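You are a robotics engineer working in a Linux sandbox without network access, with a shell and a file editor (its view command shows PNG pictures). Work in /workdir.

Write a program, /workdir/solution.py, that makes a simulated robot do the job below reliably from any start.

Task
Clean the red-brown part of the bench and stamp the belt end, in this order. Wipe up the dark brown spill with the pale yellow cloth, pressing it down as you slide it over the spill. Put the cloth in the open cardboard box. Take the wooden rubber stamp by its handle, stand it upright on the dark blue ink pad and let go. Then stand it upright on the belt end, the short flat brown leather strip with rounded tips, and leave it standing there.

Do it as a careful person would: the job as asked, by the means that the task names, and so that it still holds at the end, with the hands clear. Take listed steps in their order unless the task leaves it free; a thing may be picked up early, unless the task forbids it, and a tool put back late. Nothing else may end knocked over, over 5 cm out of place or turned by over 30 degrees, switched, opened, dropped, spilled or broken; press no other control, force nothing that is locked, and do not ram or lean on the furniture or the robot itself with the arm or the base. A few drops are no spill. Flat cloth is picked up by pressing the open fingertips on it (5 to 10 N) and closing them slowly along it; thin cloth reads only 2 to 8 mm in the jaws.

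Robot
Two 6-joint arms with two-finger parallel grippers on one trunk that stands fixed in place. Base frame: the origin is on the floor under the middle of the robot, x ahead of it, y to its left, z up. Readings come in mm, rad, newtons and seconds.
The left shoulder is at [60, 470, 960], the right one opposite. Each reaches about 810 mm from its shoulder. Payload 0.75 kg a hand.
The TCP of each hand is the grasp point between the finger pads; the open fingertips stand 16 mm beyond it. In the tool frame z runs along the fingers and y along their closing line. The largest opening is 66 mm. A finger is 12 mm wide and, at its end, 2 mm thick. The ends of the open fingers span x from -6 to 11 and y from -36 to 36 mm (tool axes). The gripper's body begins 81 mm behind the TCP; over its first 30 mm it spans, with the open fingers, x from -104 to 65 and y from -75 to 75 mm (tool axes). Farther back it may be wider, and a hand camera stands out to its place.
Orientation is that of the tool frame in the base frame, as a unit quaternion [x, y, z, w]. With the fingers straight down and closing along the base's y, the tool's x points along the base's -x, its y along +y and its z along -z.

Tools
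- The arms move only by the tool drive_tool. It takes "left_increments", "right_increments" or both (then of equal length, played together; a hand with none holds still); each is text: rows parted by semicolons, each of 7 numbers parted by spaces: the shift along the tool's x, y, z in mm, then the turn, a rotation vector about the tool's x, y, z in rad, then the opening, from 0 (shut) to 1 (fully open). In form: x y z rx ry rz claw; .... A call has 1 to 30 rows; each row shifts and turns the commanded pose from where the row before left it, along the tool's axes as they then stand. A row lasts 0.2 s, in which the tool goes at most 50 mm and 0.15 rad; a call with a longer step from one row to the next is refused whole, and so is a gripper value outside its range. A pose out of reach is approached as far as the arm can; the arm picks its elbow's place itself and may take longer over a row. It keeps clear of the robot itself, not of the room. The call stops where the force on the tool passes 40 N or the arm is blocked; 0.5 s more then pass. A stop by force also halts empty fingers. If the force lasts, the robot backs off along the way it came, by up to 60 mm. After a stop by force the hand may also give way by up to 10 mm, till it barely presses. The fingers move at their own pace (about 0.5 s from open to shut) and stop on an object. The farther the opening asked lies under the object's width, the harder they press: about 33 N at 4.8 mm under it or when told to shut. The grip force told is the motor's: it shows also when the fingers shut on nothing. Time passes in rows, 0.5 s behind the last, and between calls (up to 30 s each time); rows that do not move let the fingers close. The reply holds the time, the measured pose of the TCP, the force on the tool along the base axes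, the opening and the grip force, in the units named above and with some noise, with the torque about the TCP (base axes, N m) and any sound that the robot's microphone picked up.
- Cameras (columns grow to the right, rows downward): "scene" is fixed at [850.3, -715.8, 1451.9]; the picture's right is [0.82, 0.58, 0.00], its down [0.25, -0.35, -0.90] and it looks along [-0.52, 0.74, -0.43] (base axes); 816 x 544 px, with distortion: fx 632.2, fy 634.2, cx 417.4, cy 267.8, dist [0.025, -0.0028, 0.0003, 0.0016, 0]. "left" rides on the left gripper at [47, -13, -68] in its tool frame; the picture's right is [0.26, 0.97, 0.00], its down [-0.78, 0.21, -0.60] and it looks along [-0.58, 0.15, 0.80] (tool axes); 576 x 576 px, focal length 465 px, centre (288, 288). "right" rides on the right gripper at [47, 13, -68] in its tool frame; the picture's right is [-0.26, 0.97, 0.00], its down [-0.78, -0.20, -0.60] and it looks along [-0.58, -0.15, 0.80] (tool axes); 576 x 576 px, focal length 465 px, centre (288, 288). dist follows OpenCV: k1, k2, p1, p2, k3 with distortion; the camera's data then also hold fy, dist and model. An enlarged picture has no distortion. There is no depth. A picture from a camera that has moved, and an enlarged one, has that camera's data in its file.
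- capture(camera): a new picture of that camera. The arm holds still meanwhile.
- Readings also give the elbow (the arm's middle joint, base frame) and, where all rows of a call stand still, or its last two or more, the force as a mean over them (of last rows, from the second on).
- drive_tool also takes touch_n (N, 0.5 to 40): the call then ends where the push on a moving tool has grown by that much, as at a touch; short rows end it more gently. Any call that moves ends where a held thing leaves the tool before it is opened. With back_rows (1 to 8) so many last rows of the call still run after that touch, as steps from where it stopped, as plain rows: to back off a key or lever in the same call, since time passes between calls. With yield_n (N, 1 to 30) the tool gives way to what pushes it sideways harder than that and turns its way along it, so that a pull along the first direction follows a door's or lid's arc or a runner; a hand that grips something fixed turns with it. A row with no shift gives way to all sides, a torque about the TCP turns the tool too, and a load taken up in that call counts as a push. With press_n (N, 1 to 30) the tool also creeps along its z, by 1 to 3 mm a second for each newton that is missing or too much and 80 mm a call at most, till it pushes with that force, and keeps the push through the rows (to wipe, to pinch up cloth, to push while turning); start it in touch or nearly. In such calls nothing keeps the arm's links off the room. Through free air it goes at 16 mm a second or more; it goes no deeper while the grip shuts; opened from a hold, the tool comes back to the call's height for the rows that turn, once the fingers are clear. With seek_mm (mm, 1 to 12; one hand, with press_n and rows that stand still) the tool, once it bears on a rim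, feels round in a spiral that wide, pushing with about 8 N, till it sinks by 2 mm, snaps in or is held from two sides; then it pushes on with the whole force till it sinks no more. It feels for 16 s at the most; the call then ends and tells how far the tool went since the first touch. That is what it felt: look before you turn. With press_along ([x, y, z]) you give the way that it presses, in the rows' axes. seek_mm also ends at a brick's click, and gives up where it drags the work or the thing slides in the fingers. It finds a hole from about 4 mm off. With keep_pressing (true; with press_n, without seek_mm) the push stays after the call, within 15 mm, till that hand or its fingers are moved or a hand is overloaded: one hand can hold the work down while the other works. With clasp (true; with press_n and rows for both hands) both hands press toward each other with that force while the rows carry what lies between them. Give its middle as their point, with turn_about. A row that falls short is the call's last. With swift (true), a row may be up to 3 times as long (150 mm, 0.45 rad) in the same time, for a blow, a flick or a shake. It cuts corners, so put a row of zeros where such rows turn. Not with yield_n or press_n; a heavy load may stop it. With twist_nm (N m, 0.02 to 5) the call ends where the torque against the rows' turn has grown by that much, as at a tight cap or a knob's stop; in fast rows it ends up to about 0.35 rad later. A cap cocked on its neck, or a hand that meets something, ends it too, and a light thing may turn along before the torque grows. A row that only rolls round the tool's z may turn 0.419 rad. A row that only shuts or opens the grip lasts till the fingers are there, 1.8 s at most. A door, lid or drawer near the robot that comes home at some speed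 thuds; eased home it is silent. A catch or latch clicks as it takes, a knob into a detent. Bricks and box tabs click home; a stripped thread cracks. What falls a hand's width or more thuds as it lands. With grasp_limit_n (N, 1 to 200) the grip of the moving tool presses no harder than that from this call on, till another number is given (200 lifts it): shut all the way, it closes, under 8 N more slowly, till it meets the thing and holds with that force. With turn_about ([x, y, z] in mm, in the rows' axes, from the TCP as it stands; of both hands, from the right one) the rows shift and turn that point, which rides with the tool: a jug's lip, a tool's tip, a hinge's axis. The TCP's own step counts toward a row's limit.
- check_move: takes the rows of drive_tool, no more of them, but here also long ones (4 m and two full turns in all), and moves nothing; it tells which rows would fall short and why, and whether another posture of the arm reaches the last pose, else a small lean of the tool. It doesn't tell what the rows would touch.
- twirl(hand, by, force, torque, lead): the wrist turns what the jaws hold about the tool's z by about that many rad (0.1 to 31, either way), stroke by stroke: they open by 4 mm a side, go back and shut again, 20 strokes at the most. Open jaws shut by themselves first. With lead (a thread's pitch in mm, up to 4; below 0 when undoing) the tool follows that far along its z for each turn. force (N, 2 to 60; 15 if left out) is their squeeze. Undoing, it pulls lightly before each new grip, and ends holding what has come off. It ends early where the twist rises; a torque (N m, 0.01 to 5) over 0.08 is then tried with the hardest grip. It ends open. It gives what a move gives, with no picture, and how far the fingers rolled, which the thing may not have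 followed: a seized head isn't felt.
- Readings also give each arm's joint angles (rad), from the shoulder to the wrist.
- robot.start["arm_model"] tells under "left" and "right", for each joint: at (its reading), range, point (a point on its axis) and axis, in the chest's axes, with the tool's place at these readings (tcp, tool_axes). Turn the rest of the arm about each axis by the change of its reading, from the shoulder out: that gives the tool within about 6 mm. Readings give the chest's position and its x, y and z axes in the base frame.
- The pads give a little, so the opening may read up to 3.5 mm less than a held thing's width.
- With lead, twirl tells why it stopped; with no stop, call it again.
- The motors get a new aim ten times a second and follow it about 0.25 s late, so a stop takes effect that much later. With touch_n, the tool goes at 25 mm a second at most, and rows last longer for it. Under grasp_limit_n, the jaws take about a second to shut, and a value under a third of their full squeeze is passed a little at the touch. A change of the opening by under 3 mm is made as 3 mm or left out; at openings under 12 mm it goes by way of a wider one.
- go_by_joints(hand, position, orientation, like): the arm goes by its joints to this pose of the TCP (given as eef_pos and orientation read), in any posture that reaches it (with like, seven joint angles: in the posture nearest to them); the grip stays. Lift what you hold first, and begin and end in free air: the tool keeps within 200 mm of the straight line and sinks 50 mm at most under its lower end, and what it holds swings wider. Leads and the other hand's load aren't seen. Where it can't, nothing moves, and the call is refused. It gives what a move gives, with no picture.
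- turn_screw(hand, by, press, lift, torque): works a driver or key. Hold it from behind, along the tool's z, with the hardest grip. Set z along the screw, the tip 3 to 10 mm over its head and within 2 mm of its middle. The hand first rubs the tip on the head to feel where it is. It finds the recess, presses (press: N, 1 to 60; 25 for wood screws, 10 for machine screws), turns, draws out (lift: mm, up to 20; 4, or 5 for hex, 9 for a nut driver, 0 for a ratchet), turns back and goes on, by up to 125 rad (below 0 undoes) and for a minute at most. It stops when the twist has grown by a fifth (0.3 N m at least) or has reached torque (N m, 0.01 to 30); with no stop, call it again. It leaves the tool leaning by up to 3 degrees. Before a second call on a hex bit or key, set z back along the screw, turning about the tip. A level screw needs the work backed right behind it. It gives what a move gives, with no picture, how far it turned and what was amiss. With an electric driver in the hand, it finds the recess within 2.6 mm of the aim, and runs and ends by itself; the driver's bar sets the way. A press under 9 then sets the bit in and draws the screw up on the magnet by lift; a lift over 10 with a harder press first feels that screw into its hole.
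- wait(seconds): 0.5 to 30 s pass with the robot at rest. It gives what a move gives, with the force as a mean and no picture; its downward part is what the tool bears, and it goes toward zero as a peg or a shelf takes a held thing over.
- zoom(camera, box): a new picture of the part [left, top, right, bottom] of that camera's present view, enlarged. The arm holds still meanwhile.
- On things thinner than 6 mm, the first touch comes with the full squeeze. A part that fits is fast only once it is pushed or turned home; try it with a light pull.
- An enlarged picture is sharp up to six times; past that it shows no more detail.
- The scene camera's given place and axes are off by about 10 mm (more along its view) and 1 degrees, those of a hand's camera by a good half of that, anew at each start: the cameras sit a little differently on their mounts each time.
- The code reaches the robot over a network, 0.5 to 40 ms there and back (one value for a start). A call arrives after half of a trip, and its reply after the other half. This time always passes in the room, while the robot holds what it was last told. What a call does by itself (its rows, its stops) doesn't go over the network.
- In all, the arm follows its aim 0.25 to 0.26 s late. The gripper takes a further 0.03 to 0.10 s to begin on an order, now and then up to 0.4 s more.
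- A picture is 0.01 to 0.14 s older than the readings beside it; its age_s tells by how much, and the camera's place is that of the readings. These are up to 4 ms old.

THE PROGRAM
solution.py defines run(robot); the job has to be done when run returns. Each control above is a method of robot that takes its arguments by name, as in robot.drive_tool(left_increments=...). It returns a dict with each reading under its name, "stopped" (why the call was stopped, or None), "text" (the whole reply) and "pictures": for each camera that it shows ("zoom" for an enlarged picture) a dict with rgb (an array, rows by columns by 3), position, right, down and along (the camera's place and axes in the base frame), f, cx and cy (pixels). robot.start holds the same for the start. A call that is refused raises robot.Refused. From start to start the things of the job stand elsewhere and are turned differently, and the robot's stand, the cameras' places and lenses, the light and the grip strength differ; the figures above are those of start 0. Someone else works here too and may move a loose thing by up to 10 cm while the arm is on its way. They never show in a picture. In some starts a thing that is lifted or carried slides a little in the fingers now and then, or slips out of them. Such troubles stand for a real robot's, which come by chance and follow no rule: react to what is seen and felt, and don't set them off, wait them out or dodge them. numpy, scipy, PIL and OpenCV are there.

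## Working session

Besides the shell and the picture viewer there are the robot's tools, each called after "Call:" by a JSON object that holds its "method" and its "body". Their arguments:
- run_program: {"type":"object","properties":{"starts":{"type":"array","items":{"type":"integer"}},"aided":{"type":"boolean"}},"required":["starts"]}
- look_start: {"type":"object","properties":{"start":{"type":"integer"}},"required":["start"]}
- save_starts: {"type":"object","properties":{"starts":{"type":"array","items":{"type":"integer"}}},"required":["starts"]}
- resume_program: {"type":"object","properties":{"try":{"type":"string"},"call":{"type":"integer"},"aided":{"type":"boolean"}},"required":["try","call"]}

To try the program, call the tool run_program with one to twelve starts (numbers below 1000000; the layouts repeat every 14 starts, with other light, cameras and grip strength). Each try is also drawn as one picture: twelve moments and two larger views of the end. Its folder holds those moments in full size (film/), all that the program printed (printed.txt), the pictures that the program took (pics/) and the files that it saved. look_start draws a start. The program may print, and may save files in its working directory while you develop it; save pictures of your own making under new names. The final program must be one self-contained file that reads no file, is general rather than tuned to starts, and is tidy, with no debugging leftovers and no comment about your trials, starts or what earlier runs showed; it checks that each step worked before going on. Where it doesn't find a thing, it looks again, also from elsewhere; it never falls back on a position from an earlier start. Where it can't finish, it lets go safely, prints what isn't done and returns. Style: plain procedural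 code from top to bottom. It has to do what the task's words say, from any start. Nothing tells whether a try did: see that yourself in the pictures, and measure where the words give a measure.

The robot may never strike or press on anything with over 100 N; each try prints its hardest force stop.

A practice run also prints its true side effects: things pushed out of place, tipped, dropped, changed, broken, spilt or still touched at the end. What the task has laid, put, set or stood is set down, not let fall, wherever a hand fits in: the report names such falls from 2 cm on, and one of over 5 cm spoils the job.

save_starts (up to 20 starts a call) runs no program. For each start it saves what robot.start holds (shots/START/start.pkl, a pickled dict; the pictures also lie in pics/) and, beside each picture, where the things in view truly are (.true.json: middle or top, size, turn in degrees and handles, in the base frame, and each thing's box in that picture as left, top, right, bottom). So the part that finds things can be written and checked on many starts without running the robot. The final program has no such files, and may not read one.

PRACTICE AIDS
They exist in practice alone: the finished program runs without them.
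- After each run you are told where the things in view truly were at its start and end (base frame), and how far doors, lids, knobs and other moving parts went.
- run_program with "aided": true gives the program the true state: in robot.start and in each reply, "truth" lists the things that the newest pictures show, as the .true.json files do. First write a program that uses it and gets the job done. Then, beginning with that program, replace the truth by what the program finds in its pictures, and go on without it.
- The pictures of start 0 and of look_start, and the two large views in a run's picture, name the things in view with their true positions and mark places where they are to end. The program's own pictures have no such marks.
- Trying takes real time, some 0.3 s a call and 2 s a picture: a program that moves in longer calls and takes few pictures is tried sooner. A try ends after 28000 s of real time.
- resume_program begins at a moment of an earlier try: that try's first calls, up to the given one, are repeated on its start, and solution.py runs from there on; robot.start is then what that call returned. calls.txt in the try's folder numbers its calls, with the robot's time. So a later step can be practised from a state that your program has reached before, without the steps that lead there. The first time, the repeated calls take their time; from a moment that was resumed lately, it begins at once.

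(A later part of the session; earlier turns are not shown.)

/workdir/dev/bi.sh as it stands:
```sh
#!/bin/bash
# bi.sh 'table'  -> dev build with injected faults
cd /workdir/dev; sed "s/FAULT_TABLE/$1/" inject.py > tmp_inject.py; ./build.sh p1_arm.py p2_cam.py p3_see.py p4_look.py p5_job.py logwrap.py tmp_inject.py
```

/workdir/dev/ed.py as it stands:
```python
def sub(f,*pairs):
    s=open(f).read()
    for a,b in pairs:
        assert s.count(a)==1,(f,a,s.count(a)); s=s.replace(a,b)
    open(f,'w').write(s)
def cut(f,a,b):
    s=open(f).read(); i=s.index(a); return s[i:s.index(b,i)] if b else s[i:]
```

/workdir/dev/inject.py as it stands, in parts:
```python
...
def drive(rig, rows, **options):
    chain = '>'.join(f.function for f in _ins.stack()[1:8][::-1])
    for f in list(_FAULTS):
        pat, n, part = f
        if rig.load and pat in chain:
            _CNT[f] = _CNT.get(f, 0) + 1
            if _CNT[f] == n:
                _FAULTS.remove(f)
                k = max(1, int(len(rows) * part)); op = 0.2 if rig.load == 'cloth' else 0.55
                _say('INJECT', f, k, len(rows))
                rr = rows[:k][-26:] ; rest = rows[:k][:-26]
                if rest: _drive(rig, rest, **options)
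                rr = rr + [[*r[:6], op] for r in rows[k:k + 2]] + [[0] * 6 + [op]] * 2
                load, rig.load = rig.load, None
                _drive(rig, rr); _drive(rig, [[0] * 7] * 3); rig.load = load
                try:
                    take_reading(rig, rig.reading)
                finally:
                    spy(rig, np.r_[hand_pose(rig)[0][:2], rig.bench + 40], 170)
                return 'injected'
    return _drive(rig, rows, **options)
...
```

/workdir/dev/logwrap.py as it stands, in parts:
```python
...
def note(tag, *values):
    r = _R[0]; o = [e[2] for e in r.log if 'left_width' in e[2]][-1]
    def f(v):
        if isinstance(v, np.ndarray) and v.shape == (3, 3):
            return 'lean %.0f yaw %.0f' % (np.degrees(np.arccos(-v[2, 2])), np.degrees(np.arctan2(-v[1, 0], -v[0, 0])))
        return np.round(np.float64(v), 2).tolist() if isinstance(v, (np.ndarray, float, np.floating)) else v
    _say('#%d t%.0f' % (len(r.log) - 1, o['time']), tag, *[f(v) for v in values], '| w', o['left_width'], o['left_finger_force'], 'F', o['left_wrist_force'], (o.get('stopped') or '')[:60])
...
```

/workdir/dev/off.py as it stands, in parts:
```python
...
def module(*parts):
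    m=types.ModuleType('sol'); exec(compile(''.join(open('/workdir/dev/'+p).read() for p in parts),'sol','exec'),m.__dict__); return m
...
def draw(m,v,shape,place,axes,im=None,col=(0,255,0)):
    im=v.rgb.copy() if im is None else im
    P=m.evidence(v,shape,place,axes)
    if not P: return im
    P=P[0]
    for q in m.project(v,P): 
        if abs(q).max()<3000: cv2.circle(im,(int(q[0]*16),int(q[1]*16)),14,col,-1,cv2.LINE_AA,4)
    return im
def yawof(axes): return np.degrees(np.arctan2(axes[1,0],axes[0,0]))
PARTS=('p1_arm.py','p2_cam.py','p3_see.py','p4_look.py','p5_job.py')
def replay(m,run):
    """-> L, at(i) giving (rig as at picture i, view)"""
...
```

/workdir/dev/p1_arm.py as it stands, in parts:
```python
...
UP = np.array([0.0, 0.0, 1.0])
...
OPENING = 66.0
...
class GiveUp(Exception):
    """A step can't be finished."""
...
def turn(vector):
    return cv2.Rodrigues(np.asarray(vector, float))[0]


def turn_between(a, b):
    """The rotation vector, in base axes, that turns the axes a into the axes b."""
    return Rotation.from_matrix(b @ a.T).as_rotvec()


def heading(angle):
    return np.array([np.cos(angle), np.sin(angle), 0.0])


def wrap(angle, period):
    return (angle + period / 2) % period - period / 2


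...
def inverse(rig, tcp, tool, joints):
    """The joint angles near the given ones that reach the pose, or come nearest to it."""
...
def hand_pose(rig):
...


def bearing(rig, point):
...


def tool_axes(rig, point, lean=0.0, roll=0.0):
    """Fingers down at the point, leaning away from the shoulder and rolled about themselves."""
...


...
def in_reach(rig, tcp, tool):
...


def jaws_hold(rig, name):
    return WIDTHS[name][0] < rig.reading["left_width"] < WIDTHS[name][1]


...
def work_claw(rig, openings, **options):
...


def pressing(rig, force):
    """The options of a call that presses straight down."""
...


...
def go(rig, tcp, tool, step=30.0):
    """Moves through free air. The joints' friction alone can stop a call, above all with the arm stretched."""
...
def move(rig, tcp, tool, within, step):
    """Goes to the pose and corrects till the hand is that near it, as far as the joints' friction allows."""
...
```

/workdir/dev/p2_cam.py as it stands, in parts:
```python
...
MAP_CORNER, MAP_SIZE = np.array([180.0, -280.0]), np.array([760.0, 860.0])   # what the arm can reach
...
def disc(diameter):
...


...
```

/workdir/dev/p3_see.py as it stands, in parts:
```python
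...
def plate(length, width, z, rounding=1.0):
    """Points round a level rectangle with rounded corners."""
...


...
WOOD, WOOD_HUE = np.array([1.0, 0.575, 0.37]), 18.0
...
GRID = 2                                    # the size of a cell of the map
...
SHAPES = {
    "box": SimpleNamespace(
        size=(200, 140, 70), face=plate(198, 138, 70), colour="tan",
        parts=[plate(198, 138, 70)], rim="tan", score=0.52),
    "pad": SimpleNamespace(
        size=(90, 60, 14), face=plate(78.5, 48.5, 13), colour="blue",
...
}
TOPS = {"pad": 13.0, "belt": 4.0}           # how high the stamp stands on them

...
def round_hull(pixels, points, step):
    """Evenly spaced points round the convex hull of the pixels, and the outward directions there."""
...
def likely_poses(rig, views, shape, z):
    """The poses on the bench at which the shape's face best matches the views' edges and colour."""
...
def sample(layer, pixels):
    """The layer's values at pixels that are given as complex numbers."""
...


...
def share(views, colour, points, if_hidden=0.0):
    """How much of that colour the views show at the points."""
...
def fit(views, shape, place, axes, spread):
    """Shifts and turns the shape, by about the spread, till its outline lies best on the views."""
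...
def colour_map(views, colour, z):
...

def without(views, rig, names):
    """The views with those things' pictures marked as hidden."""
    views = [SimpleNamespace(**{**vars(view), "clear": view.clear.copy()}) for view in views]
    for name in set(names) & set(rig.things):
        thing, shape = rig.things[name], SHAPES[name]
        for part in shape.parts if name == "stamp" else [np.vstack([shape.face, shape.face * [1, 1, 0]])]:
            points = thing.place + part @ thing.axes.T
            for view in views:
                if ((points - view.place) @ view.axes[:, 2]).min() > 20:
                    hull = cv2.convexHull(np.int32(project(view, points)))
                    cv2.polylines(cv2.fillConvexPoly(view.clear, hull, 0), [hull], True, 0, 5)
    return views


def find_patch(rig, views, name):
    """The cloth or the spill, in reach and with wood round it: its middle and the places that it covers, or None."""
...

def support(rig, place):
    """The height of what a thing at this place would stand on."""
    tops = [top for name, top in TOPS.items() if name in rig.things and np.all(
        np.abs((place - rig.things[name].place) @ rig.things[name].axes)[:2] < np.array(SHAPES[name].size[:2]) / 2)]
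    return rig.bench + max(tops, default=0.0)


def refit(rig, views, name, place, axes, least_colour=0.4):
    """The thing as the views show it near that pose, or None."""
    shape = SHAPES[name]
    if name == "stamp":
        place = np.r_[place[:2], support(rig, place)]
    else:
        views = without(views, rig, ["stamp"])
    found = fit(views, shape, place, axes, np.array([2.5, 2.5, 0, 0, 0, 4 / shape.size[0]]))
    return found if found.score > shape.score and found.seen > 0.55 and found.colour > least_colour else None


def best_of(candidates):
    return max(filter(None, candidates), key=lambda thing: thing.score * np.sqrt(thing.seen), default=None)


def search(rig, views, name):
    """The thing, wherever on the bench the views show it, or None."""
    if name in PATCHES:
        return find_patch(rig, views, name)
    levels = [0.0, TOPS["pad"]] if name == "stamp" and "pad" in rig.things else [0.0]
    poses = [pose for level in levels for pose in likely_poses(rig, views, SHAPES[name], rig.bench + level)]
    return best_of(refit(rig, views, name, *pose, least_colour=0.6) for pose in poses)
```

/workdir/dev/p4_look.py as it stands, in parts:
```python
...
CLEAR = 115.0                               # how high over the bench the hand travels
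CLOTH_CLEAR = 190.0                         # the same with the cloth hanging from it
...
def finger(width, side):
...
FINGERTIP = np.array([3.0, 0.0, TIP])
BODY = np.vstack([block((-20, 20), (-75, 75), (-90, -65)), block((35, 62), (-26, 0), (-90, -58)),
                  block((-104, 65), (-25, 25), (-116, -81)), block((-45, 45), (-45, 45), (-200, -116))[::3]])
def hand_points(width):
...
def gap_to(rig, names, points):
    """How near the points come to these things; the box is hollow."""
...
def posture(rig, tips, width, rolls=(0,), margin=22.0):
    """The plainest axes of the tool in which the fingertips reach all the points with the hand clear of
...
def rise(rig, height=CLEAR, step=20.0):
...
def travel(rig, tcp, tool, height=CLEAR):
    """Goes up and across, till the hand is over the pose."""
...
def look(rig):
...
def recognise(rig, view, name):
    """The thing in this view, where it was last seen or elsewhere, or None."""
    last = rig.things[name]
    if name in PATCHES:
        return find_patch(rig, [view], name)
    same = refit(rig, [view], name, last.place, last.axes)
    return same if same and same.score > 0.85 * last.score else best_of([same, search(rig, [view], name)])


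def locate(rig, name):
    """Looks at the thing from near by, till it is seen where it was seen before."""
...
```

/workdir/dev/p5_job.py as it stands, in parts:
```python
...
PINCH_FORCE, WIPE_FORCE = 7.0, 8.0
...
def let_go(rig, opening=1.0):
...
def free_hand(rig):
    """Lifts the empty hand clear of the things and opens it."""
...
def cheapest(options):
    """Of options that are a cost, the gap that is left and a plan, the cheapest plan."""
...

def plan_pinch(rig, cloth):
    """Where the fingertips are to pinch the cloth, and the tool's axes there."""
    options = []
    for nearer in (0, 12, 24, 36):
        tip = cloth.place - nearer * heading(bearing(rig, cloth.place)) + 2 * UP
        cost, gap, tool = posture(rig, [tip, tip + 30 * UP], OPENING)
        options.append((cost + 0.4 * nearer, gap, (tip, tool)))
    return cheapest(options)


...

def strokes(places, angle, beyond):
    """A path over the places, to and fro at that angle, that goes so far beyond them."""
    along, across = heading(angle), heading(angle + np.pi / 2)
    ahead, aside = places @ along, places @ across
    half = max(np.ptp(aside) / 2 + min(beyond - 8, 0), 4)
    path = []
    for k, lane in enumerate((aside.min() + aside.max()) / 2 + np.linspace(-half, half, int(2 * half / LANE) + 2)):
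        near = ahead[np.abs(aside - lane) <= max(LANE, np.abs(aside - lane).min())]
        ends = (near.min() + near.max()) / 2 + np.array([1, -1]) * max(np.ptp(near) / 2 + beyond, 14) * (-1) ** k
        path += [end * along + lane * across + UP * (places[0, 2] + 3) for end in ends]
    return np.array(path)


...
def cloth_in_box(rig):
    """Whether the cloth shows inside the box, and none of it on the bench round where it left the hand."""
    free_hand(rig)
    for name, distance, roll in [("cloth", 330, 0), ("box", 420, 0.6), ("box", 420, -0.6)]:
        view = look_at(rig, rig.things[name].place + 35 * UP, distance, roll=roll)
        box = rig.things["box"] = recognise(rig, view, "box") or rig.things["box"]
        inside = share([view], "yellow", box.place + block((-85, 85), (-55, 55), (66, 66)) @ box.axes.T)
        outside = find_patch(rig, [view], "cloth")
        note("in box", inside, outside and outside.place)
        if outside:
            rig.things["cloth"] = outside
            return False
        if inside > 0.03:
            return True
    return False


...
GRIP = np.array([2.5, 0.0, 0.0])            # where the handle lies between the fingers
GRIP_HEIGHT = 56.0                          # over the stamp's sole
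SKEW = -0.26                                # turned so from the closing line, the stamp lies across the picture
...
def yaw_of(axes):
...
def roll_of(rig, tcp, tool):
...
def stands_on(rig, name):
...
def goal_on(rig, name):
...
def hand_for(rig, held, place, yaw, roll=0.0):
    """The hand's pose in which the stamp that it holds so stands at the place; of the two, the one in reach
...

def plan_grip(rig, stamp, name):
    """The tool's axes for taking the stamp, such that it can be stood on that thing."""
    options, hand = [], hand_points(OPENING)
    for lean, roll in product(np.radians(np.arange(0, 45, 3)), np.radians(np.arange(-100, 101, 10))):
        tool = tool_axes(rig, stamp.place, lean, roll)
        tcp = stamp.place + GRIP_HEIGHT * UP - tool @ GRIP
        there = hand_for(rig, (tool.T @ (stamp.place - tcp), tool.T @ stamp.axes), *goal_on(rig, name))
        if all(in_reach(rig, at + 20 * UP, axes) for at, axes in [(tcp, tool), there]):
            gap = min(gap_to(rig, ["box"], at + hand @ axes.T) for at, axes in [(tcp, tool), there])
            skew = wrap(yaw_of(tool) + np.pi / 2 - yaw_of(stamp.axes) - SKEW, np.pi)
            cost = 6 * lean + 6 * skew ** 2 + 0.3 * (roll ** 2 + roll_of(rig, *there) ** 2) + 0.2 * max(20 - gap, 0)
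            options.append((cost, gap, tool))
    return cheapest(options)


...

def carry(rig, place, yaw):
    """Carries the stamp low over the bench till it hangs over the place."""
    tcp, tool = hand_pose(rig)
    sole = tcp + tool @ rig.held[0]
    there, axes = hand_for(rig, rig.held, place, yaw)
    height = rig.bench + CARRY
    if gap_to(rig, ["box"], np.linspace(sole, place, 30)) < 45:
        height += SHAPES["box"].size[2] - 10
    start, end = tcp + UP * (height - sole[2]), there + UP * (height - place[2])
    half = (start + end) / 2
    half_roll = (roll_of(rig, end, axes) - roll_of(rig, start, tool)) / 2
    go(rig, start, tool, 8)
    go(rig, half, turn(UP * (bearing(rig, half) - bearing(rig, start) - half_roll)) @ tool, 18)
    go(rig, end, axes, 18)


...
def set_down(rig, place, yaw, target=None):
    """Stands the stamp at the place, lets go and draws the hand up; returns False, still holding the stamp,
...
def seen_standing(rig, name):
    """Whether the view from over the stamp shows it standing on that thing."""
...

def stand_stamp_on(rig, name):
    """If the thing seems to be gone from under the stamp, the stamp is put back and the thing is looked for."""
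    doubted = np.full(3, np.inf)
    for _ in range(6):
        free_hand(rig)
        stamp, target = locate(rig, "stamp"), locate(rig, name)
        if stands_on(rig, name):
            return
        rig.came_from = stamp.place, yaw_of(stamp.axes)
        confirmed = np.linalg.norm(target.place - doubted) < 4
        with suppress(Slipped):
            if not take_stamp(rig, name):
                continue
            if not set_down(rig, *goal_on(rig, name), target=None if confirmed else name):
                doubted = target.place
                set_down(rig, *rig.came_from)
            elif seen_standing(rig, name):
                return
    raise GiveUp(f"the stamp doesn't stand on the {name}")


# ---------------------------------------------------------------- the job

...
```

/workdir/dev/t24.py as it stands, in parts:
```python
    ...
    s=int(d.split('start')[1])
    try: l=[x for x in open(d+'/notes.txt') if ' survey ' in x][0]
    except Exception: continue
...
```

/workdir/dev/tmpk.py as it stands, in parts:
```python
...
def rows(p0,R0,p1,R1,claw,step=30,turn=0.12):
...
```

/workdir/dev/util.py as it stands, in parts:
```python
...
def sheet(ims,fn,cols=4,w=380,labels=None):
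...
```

View /workdir/dev/a.jpg

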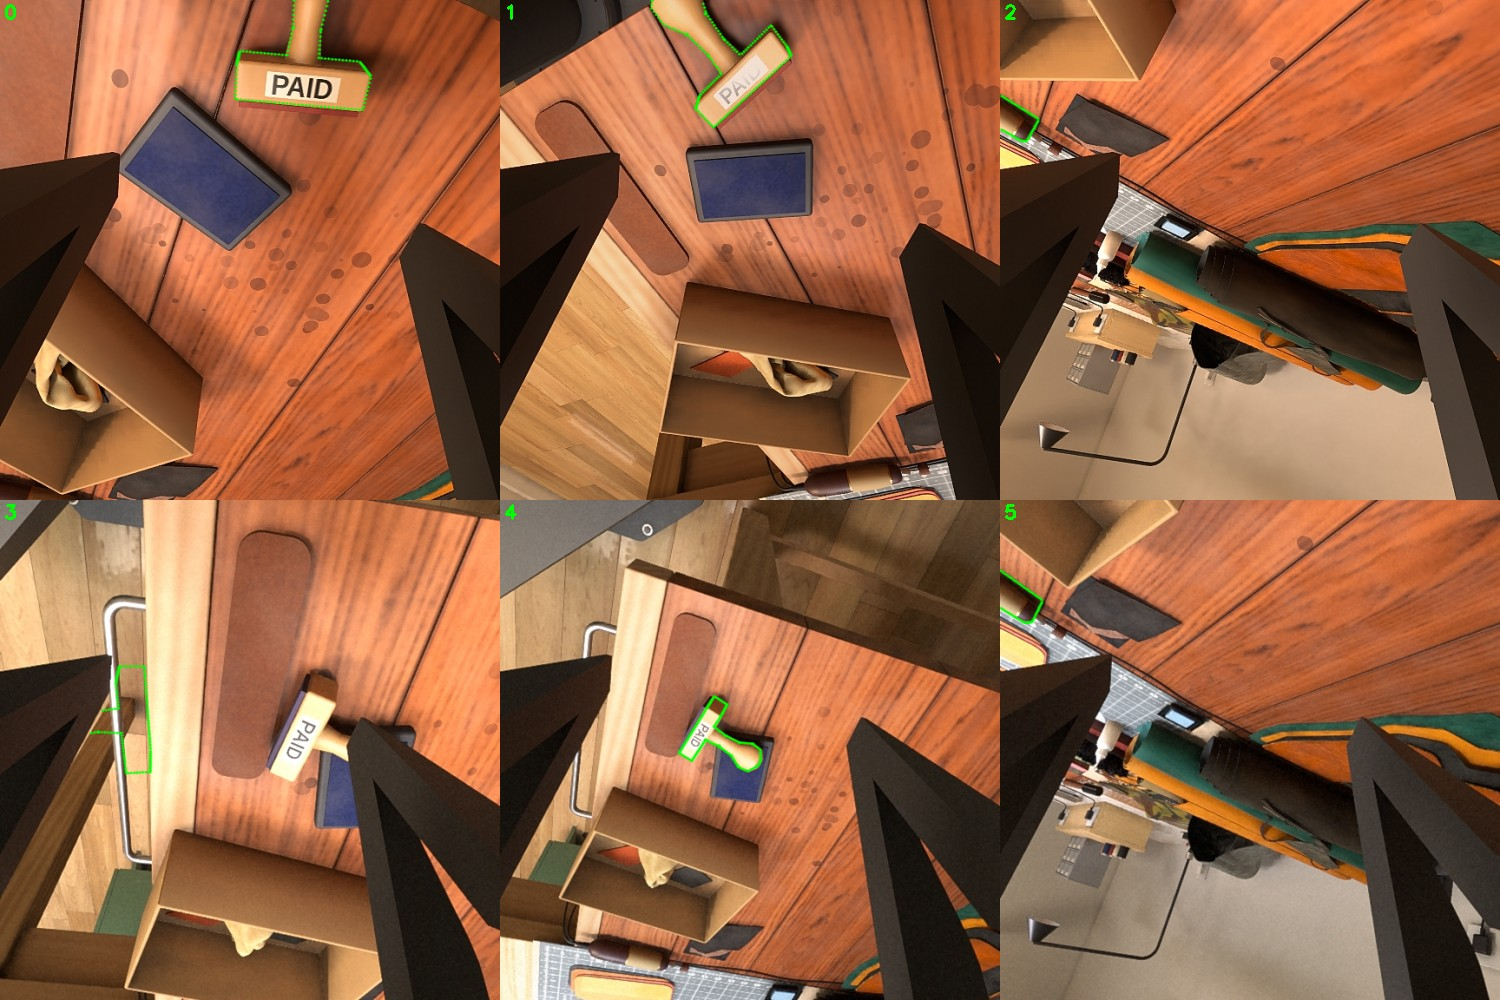

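```bash
cd /workdir/dev && cat > e1.py <<'E'
from ed import *
sub('p3_see.py',
('''TOPS = {"pad"''','''STAMP_SIDE = SimpleNamespace(size=(62, 15, 30), face=plate(62, 15, 30), colour="tan")   # uppermost when it has fallen
TOPS = {"pad"'''),
('''def without(views, rig, names):''','''def upright(axes):
    return axes[2, 2] > 0.7


def without(views, rig, names):'''),
('''def support(rig, place):''','''def find_draped_cloth(rig, views):
    """The cloth, if it hangs over the box's rim: the places there that it covers, and their middle; or None."""
    if "box" not in rig.things:
        return None
    box, face = rig.things["box"], SHAPES["box"].face
    rim = box.place + round_hull(face[:, :2], face, 4)[0] @ box.axes.T
    yellow = cv2.erode(colour_map(views, "yellow", rim[0, 2]), disc(7))
    places = rim[sample(yellow, (rim[:, :2] - MAP_CORNER) @ [[1], [1j]] / GRID)[:, 0] > 0.5]
    note("draped", len(places))
    return SimpleNamespace(place=places.mean(axis=0), places=places) if len(places) > 2 else None


def support(rig, place):'''),
(cut('p3_see.py','''    shape = SHAPES[name]
    if name == "stamp":
        place''','def best_of'),'''    shape = SHAPES[name]
    spread, least_score = np.array([2.5, 2.5, 0, 0, 0, 4 / shape.size[0]]), shape.score
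    if name != "stamp":
        views = without(views, rig, ["stamp"])
    elif upright(axes):
        place = np.r_[place[:2], support(rig, place)]
    else:
        spread, least_score = np.array([3, 3, 1.5, 0.08, 0.08, 0.1]), 0.57
    found = fit(views, shape, place, axes, spread)
    return found if found.score > least_score and found.seen > 0.55 and found.colour > least_colour else None


'''),
(cut('p3_see.py','def search(',None),'''def fallen_poses(rig, views):
    """The likely poses of the stamp, if it lies on its side."""
    poses = likely_poses(rig, without(views, rig, ["box"]), STAMP_SIDE, rig.bench)
    poses = [(place, axes @ turn(UP * flip) @ turn([-np.pi / 2, 0, 0])) for place, axes in poses for flip in (0, np.pi)]
    return [(place + 15 * UP - 11.5 * axes[:, 2], axes) for place, axes in poses]


def search(rig, views, name):
    """The thing, wherever on the bench the views show it, or None."""
    if name == "cloth":
        return find_draped_cloth(rig, views) or find_patch(rig, views, name)
    if name == "spill":
        return find_patch(rig, views, name)
    levels = [0.0, TOPS["pad"]] if name == "stamp" and "pad" in rig.things else [0.0]
    poses = [pose for level in levels for pose in likely_poses(rig, views, SHAPES[name], rig.bench + level)]
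    found = best_of(refit(rig, views, name, *pose, least_colour=0.6) for pose in poses)
    if name == "stamp" and not found:
        return best_of(refit(rig, views, name, *pose) for pose in fallen_poses(rig, views))
    return found


'''))
sub('p4_look.py',('''        return find_patch(rig, [view], name)
    same''','''        return search(rig, [view], name)
    same'''))
sub('p1_arm.py',('''def jaws_hold(''','''def suits_joints(rig, tcp, tool):
    """Whether the arm reaches the pose with its wrist bent and no joint at its limit."""
    joints = inverse(rig, tcp, tool, rig.home)
    return in_reach(rig, tcp, tool) and joints[4] > 0.3 and np.all(np.abs(joints - rig.limits.mean(axis=1))
                                                                  < np.ptp(rig.limits, axis=1) / 2 - 0.15)


def jaws_hold('''))
sub('p5_job.py',
(cut('p5_job.py','def plan_pinch(','def strokes('),'''def plan_pinch(rig, cloth, spare):
    """Where the fingertips are to pinch the cloth, and the tool's axes there; from so far up, the hand is clear."""
    aims = [cloth.place + far * heading(bearing(rig, cloth.place) + quarter * np.pi / 2)
            for far, quarter in product((0, 12, 24, 36), range(4))]
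    options = []
    for tip in cloth.places[np.unique(cdist(aims, cloth.places).argmin(axis=1))] + 2 * UP:
        cost, gap, tool = posture(rig, [tip + spare * UP, tip + 30 * UP], OPENING)
        options.append((cost + 0.4 * np.linalg.norm(tip - cloth.place), gap, (tip, tool)))
    return cheapest(options)


def pick_cloth(rig):
    """Pinches the cloth near its middle, pressing on it unless it hangs on the box's rim, and lifts it."""
    for _ in range(6):
        free_hand(rig)
        cloth = locate(rig, "cloth")
        draped = cloth.place[2] > rig.bench + 30
        tip, tool = plan_pinch(rig, cloth, 12 if draped else 0)
        tcp = tip - tool @ FINGERTIP
        travel(rig, tcp, tool)
        go(rig, tcp + 40 * UP, tool, 20)
        move(rig, tcp + 25 * UP, tool, within=5, step=20)
        under = share([look(rig)], "yellow", tip + plate(30, 30, 0, 15))
        note("under", under)
        if under < 0.45:
            continue
        closing = [*np.linspace(0.95, 0, 15), 0, 0, 0]
        if draped:
            move(rig, tcp + 2 * UP, tool, within=3, step=6)
            work_claw(rig, closing)
        else:
            go(rig, tcp + 3 * UP, tool, 6)
            work_claw(rig, [1] * 12, **pressing(rig, PINCH_FORCE))
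            work_claw(rig, closing, **pressing(rig, PINCH_FORCE))
        note("pinched", hand_pose(rig)[0] - tcp)
        rise(rig, CLOTH_CLEAR, 15)
        if jaws_hold(rig, "cloth"):
            rig.load, rig.came_from = "cloth", rig.came_from or (tip, 0.0)
            return
    raise GiveUp("the cloth can't be picked up")


'''),
('''    """Whether the cloth shows inside the box, and none of it on the bench round where it left the hand."""''',
 '''    """Whether the cloth shows inside the box, and none of it on the rim or round where it left the hand."""'''),
('''outside = find_patch(rig, [view], "cloth")''','''outside = search(rig, [view], "cloth")'''),
(cut('p5_job.py','def plan_grip(','def carry('),'''def grip_point(rig, stamp, tool):
    """Where the TCP is when the fingers are round the stamp's handle, and off the bench."""
    tcp = stamp.place + GRIP_HEIGHT * stamp.axes[:, 2] - tool @ GRIP
    return np.r_[tcp[:2], max(tcp[2], rig.bench + 3 - (finger(OPENING, 1) @ tool[2]).min())]


def in_hand(stamp, tcp, tool):
    return tool.T @ (stamp.place - tcp), tool.T @ stamp.axes


def both_ends(rig, stamp, tool, place, yaw):
    """The hand's poses as it takes the stamp so and as it stands it at the place, and its least gap in them."""
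    tcp, hand = grip_point(rig, stamp, tool), hand_points(OPENING)
    poses = [(tcp, tool), hand_for(rig, in_hand(stamp, tcp, tool), place, yaw)]
    return poses, min(min(gap_to(rig, ["box"], at + hand @ axes.T), at[2] + (BODY @ axes[2]).min() - rig.bench)
                      for at, axes in poses)


def plan_grip(rig, stamp, name):
    """The tool's axes for taking the stamp, such that it can be stood on that thing."""
    options = []
    for lean, roll in product(np.radians(np.arange(0, 45, 3)), np.radians(np.arange(-100, 101, 10))):
        tool = tool_axes(rig, stamp.place, lean, roll)
        poses, gap = both_ends(rig, stamp, tool, *goal_on(rig, name))
        if all(in_reach(rig, at + 20 * UP, axes) for at, axes in poses):
            skew = wrap(yaw_of(tool) + np.pi / 2 - yaw_of(stamp.axes) - SKEW, np.pi)
            cost = 6 * lean + 6 * skew ** 2 + 0.3 * (roll ** 2 + roll_of(rig, *poses[1]) ** 2)
            options.append((cost + 0.2 * max(20 - gap, 0), gap, tool))
    return cheapest(options)


def plan_righting(rig, stamp):
    """The tool's axes for taking the fallen stamp, and the yaw at which it can then be stood on the pad.
    The hand leans over the handle's end, and after the quarter turn it leans the other way."""
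    options, (place, yaw) = [], goal_on(rig, "pad")
    toward_sole = np.arctan2(-stamp.axes[1, 2], -stamp.axes[0, 2])
    for lean, roll, across in product(np.radians(np.arange(15, 66, 5)), (0, np.pi), (0, np.pi / 2)):
        tool = turn(UP * toward_sole) @ turn([0, np.pi - lean, 0]) @ turn([0, 0, roll])
        poses, gap = both_ends(rig, stamp, tool, place, yaw + across)
        if all(suits_joints(rig, at + 20 * UP, axes) for at, axes in poses):
            cost = abs(lean - 0.7) + 0.3 * across + 0.05 * max(30 - gap, 0)
            options.append((cost, gap, (tool, yaw + across)))
    return cheapest(options)


def take_stamp(rig, tool):
    """Grips the stamp's handle, looking at it on the way down; returns whether it did."""
    stamp = rig.things["stamp"]
    tcp = grip_point(rig, stamp, tool)
    travel(rig, tcp, tool, max(tcp[2] - rig.bench + 49, 90))
    for above, within in [(20, 4), (0, 2)]:
        found = refit(rig, [look(rig)], "stamp", stamp.place, stamp.axes)
        note("stamp at", above, found and found.place - stamp.place, found and found.score, found and found.seen)
        if not found:
            return False
        stamp = rig.things["stamp"] = found
        move(rig, grip_point(rig, stamp, tool) + above * UP, tool, within, 12)
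    work_claw(rig, [0.7, 0.55, 0.45, 0, 0])
    rig.held = in_hand(stamp, *hand_pose(rig))
    note("gripped", rig.held[0])
    if jaws_hold(rig, "stamp"):
        rig.load = "stamp"
    else:
        let_go(rig)
    return rig.load is not None


def see_held(rig):
    """Notes how the stamp lies in the fingers, where it may have slid; returns the view."""
    view = look(rig)
    tcp, tool = hand_pose(rig)
    place, axes = tcp + tool @ rig.held[0], tool @ rig.held[1]
    spread = np.array([1.5, 1.5, 2.5, 0.04, 0.04, 0.06])
    found = fit([view], SHAPES["stamp"], place, axes, spread)
    if found.score < 0.7:
        guesses = [(tcp + tilt @ (place - tcp) - drop * UP, tilt @ axes) for drop in (0, 8)
                   for tilt in [turn(tool[:, 1] * angle) for angle in np.linspace(-0.45, 0.45, 7)]]
        found = best_of([found, *(fit([view], SHAPES["stamp"], *guess, spread) for guess in guesses)])
    note("held", tool.T @ (found.place - tcp) - rig.held[0], np.degrees(turn_between(axes, found.axes)), found.score, found.seen)
    if found.score > 0.4:
        rig.held = in_hand(found, tcp, tool)
    rig.things["stamp"].place, rig.things["stamp"].axes = tcp + tool @ rig.held[0], tool @ rig.held[1]
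    return view


'''),
(cut('p5_job.py','def stand_stamp_on(','# ---------------------------------------------------------------- the job'),'''def right_stamp(rig):
    """Takes the fallen stamp, turns it upright high over the things and stands it on the pad."""
    locate(rig, "pad")
    tool, yaw = plan_righting(rig, rig.things["stamp"])
    rig.came_from = goal_on(rig, "pad")[0], yaw
    if take_stamp(rig, tool):
        tcp, tool = hand_for(rig, rig.held, *rig.came_from)
        travel(rig, tcp, tool_axes(rig, tcp), CLEAR + 35)
        travel(rig, tcp, tool, CLEAR + 35)
        set_down(rig, *rig.came_from)


def stand_stamp_on(rig, name):
    """If the thing seems to be gone from under the stamp, the stamp is put back and the thing is looked for."""
    doubted = np.full(3, np.inf)
    for _ in range(8):
        free_hand(rig)
        stamp = locate(rig, "stamp")
        with suppress(Slipped):
            if not upright(stamp.axes):
                right_stamp(rig)
                continue
            target = locate(rig, name)
            if stands_on(rig, name):
                return
            rig.came_from = stamp.place, yaw_of(stamp.axes)
            confirmed = np.linalg.norm(target.place - doubted) < 4
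            if not take_stamp(rig, plan_grip(rig, stamp, name)):
                continue
            if not set_down(rig, *goal_on(rig, name), target=None if confirmed else name):
                doubted = target.place
                set_down(rig, *rig.came_from)
            elif seen_standing(rig, name):
                return
    raise GiveUp(f"the stamp doesn't stand on the {name}")


'''))
E
python e1.py && cat > t27.py <<'E'
# draped check on all logged 'in box' pictures; righting plans
from off import *
import glob
m=module(*PARTS); N=[]; m.note=lambda *a:N.append(a)
for d in sorted(glob.glob('../runs/01[567]_start*')):
    run=d[8:]; L,at=replay(m,run); o=[]
    for l in open(d+'/notes.txt'):
        if ' in box ' in l:
            rig,v=at(int(l.split()[0][1:])); rig.things['box']=m.recognise(rig,v,'box') or rig.things['box']; N.clear(); f=m.find_draped_cloth(rig,[v]); o.append(N[-1][1])
            if f: t=time.time(); print(f.place,m.plan_pinch(rig,f,12)[0],N[-1][:3],time.time()-t)
    print(run,o,end='; ')
E
python t27.py
```

```text
015_start43 [0]; 015_start44 [0]; 015_start45 [0]; 015_start47 [0]; 015_start48 [0]; 015_start54 [0]; 015_start55 [0]; 015_start69 [0]; 015_start83 [0]; 015_start97 [0]; 016_start1001 [0]; 016_start123456 [0]; 016_start2002 [0]; 016_start3004 [0]; 016_start345679 [0]; 016_start4007 [0]; 016_start5011 [0]; 016_start60013 [0]; 016_start70019 [0]; 016_start777777 [0]; 016_start81234 [0]; 016_start999331 [0]; 017_start0 [0, 0]; 017_start1 [0]; 017_start2 [0]; 017_start3 [0, 0]; 017_start4 [0]; 017_start5 [1]; [517.4   23.31 953.1 ] [516.14  24.86 955.1 ] ('plan', np.float64(10.131370849898461), np.float64(24.112067691192678)) 0.036753177642822266
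017_start6 [6]; 017_start7 [0]; 
```

```bash
cd /workdir/dev; grep -n "def find_draped_cloth\|def right_stamp" p3_see.py p5_job.py; cat > t28.py <<'E'
from off import *
m=module(*PARTS); m.note=lambda *a:0; ims=[]
for run,i in [('017_start5',62),('017_start6',62)]:
    L,at=replay(m,run); rig,v=at(i); b0=rig.things['box']; b=m.recognise(rig,v,'box'); print(b and (b.place-b0.place,b.score)); b=b or b0
    ims+=[draw(m,v,m.SHAPES['box'],b.place,b.axes),v.colours['yellow']*255,v.colours['tan']*255]
    ys,xs=np.nonzero(v.colours['yellow']>.5)
sheet(ims,'a.jpg',3,500)
E
python t28.py
```

```text
p3_see.py:272:def find_draped_cloth(rig, views):
p5_job.py:405:def right_stamp(rig):
(array([-0.06, -0.07,  0.  ]), np.float64(0.7356445146839182))
(array([ 0.12, -0.06,  0.  ]), np.float64(0.6048033629224909))
```

View /workdir/dev/a.jpg

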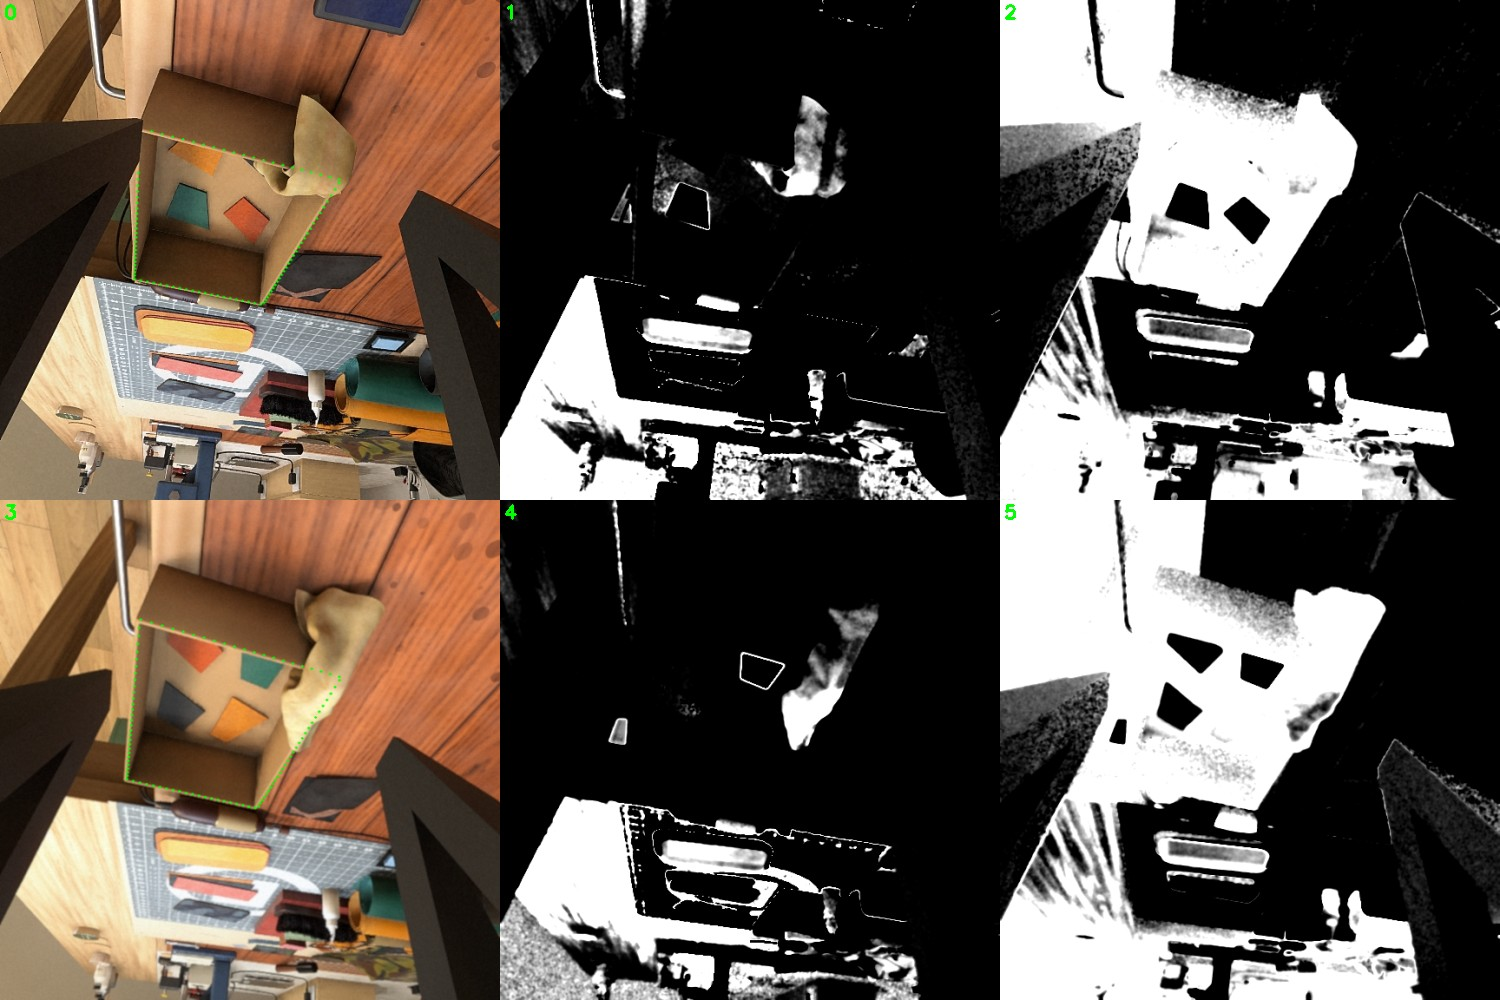

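```bash
cd /workdir/dev && cat > t29.py <<'E'
from off import *
import glob
m=module(*PARTS); m.note=lambda *a:0
def hg(v,wood):
    rgb=np.minimum(cv2.GaussianBlur(v.rgb*np.float32(m.WOOD*wood[0]/wood),(0,0),1.0),255); r,g,b=rgb.transpose(2,0,1)
    return np.degrees(np.arctan2(1.732*(g-b),2*r-g-b))-18, np.log((g+5)/(r+5)/m.WOOD[1]), r/wood[0]
C=[]
for d in sorted(glob.glob('../runs/01[567]_start*')):
    run=d[8:]; L,at=replay(m,run)
    for l in open(d+'/notes.txt'):
        if ' in box ' in l:
            rig,v=at(int(l.split()[0][1:])); box=m.recognise(rig,v,'box') or rig.things['box']; face=m.SHAPES['box'].face
            rim=box.place+m.round_hull(face[:,:2],face,4)[0]@box.axes.T; h,g,r=hg(v,rig.wood); o=[]
            for h0,g0 in [(14,.32),(12,.29),(10,.26),(8,.22),(6,.18)]:
                v.colours['x']=np.float32((h>h0)&(h<60)&(g>g0)&(r>.3))
                for D in (5,7):
                    y=cv2.erode(m.colour_map([v],'x',rim[0,2]),m.disc(D))
                    o.append(int((m.sample(y,(rim[:,:2]-m.MAP_CORNER)@[[1],[1j]]/2)[:,0]>.5).sum()))
            if any(o): print(run,o)
E
python t29.py
```

```text
015_start43 [0, 0, 0, 0, 0, 0, 8, 1, 49, 38]
015_start44 [0, 0, 0, 0, 0, 0, 34, 17, 66, 49]
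015_start45 [0, 0, 0, 0, 0, 0, 31, 18, 58, 45]
015_start47 [0, 0, 0, 0, 4, 3, 62, 41, 90, 64]
015_start48 [0, 0, 0, 0, 0, 0, 10, 1, 38, 33]
015_start54 [0, 0, 0, 0, 0, 0, 40, 11, 76, 62]
015_start55 [0, 0, 0, 0, 1, 0, 34, 21, 51, 40]
015_start69 [0, 0, 0, 0, 0, 0, 30, 21, 45, 31]
015_start83 [0, 0, 0, 0, 4, 0, 36, 22, 53, 35]
015_start97 [0, 0, 0, 0, 0, 0, 35, 23, 51, 35]
016_start1001 [0, 0, 0, 0, 0, 0, 21, 10, 61, 46]
016_start123456 [0, 0, 0, 0, 0, 0, 23, 12, 52, 37]
016_start2002 [0, 0, 0, 0, 1, 0, 45, 23, 60, 45]
016_start3004 [0, 0, 0, 0, 1, 0, 18, 8, 66, 42]
016_start345679 [0, 0, 0, 0, 2, 0, 44, 30, 77, 56]
016_start4007 [0, 0, 0, 0, 17, 5, 41, 23, 81, 49]
016_start5011 [0, 0, 0, 0, 0, 0, 17, 8, 46, 32]
016_start60013 [0, 0, 0, 0, 0, 0, 20, 6, 75, 50]
016_start70019 [0, 0, 0, 0, 0, 0, 47, 37, 62, 53]
016_start777777 [0, 0, 0, 0, 0, 0, 18, 7, 44, 23]
016_start81234 [0, 0, 0, 0, 0, 0, 34, 25, 51, 39]
016_start999331 [0, 0, 0, 0, 17, 13, 55, 43, 104, 73]
017_start0 [0, 0, 0, 0, 6, 1, 36, 12, 48, 36]
017_start0 [0, 0, 0, 0, 10, 0, 28, 15, 69, 57]
017_start1 [0, 0, 0, 0, 17, 1, 48, 36, 70, 50]
017_start2 [0, 0, 0, 0, 0, 0, 30, 13, 79, 56]
017_start3 [0, 0, 0, 0, 0, 0, 11, 11, 13, 11]
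017_start3 [0, 0, 0, 0, 6, 1, 44, 37, 51, 45]
017_start4 [0, 0, 0, 0, 0, 0, 8, 5, 36, 31]
017_start5 [6, 3, 10, 7, 10, 7, 20, 9, 44, 25]
017_start6 [25, 19, 26, 20, 27, 23, 50, 25, 71, 61]
017_start7 [0, 0, 0, 0, 7, 4, 44, 36, 72, 61]
```

```bash
cd /workdir/dev && python - <<'E'
from ed import *
sub('p3_see.py',('''rim[0, 2]), disc(7))''','''rim[0, 2]), disc(5))'''),('''/ GRID)[:, 0] > 0.5]''','''/ GRID)[:, 0] > 0.03]'''),('len(places) > 2 else','len(places) > 3 else'))
sub('p5_job.py',('if under < 0.45:','if under < 0.25:'))
E
python t27.py | tr ';' '\n' | grep -v '\[0\]\|\[0, 0\]'; cat > t30.py <<'E'
# righting plans for fallen stamps all over
from off import *
import io
m=module(*PARTS); N=[]; m.note=lambda *a:N.append(a)
for s in ('015_start43','015_start44','015_start45','016_start123456','015_start47','015_start48','016_start1001','016_start3004','016_start60013','015_start54','015_start55','016_start2002'):
    L,at=replay(m,s); rig,v=at(24); T=rig.things; o=[]
    for p in ((T['stamp'].place+T['pad'].place)/2,(T['belt'].place+T['pad'].place)/2):
        r=''
        for yaw in np.radians(np.arange(0,360,30)):
            ax=m.turn(m.UP*yaw)@m.turn([-np.pi/2,0,0]); st=types.SimpleNamespace(place=p+15*m.UP-39*ax[:,2],axes=ax)
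            try: tool,y=m.plan_righting(rig,st); r+=' %2.0f/%2.0f'%(np.degrees(np.arccos(-tool[2,2])),N[-1][2])
            except m.GiveUp: r+=' -----'
        print(s[9:].rjust(6),r)
E
time python t30.py
```

```text
 [535.94  32.24 954.22] [549.91  33.86 956.22] ('plan', np.float64(21.330962370875596), np.float64(20.47598307111924)) 0.07780146598815918
017_start5 [7]
 [522.14  14.79 953.1 ] [523.7   15.54 955.1 ] ('plan', np.float64(10.957963225459629), np.float64(30.841355291066957)) 0.054036617279052734
017_start6 [26]
 
    43  30/36 30/36 35/24 30/36 30/36 30/36 40/25 25/40 20/33 20/33 30/36 30/36
    43  30/36 30/36 40/25 30/36 30/36 30/31 ----- ----- ----- 25/29 30/36 30/36
    44  30/36 30/36 30/36 30/36 30/36 30/36 30/34 30/36 30/36 30/36 30/36 30/36
    44  30/36 30/36 35/28 30/36 30/36 30/36 35/15 ----- ----- 20/28 40/24 30/36
    45  30/36 30/36 35/28 30/36 30/36 30/36 ----- ----- ----- ----- ----- 30/36
    45  30/36 30/36 35/28 30/36 30/36 30/36 20/19 ----- ----- 20/27 30/36 30/36
123456  30/36 30/36 ----- 30/36 30/36 30/36 20/28 ----- ----- ----- 20/33 30/36
123456  30/36 30/36 45/17 30/36 30/36 25/29 ----- ----- ----- 20/25 30/36 30/36
    47  30/36 30/36 35/28 30/36 30/36 30/36 30/36 20/33 15/27 15/27 30/36 30/36
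    47  30/36 30/36 35/28 30/36 30/36 30/36 20/33 15/16 15/17 20/33 30/36 30/36
    48  30/36 30/36 30/36 30/36 30/36 30/36 30/36 30/36 30/36 30/36 30/36 30/36
    48  30/36 30/36 35/28 30/36 30/36 30/36 30/36 35/28 30/36 30/36 30/36 30/36
  1001  30/36 30/36 30/36 30/36 30/36 30/36 40/25 30/36 20/33 25/40 30/36 30/36
  1001  30/36 30/36 40/25 30/36 30/36 30/36 30/36 15/13 ----- 30/36 30/36 30/36
  3004  30/36 30/36 35/28 30/36 30/36 30/36 30/36 30/31 30/36 30/36 30/36 30/36
  3004  30/36 30/36 35/28 30/36 30/36 30/36 30/36 15/22 15/23 30/36 30/36 30/36
 60013  30/36 30/36 30/36 30/36 30/36 30/36 30/36 30/36 30/36 30/36 30/36 30/36
 60013  30/36 30/36 35/28 30/36 30/36 30/36 30/36 35/28 20/32 30/36 30/36 30/36
    54  30/36 30/36 ----- 30/36 30/36 30/36 25/40 ----- ----- ----- 20/33 30/36
    54  30/36 30/36 ----- 30/36 30/36 30/36 ----- ----- ----- ----- 30/36 30/36
    55  30/36 30/36 35/28 30/36 30/36 40/13 ----- ----- ----- ----- 15/27 30/36
    55  30/36 30/36 35/28 30/36 30/36 30/17 ----- ----- ----- ----- 30/ 9 30/36
  2002  30/36 30/36 35/28 30/36 30/36 30/36 20/33 ----- ----- ----- 20/33 30/36
  2002  30/36 30/36 35/28 30/36 40/25 ----- ----- ----- ----- 15/14 30/36 30/36
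real	1m3.987s
user	1m4.005s
sys	0m0.148s
```

```bash
cd /workdir/dev && python - <<'E'
from ed import *
sub('inject.py',('pat, n, part = f','pat, n, part, *tilt = f'),
('''                rr = rr + [[*r[:6], op] for r in rows[k:k + 2]] + [[0] * 6 + [op]] * 2
''','''                if tilt: rr = rr[-18:] + [[0, 0, 0, 0, tilt[0] * 0.13, 0, 0]] * 5 + [[0] * 6 + [1]] * 3 + [[0, 0, -30, 0, 0, 0, 1]] * 2
                else: rr = rr + [[*r[:6], op] for r in rows[k:k + 2]] + [[0] * 6 + [op]] * 2
'''))
E
./bi.sh '[[("lower_into_box>travel>go",1,0.7),("lower_into_box>travel>go",1,0.76),("lower_into_box>travel>go",1,0.8),("lower_into_box>travel>go",1,0.86)],[("carry>go",2,0.6,1),("carry>go",2,0.9,-1),("carry>go",5,0.9,1),("carry>go",5,0.9,-1),("carry>go",2,0.3,-1)]]'
```

```text
1438 ../solution.py
```

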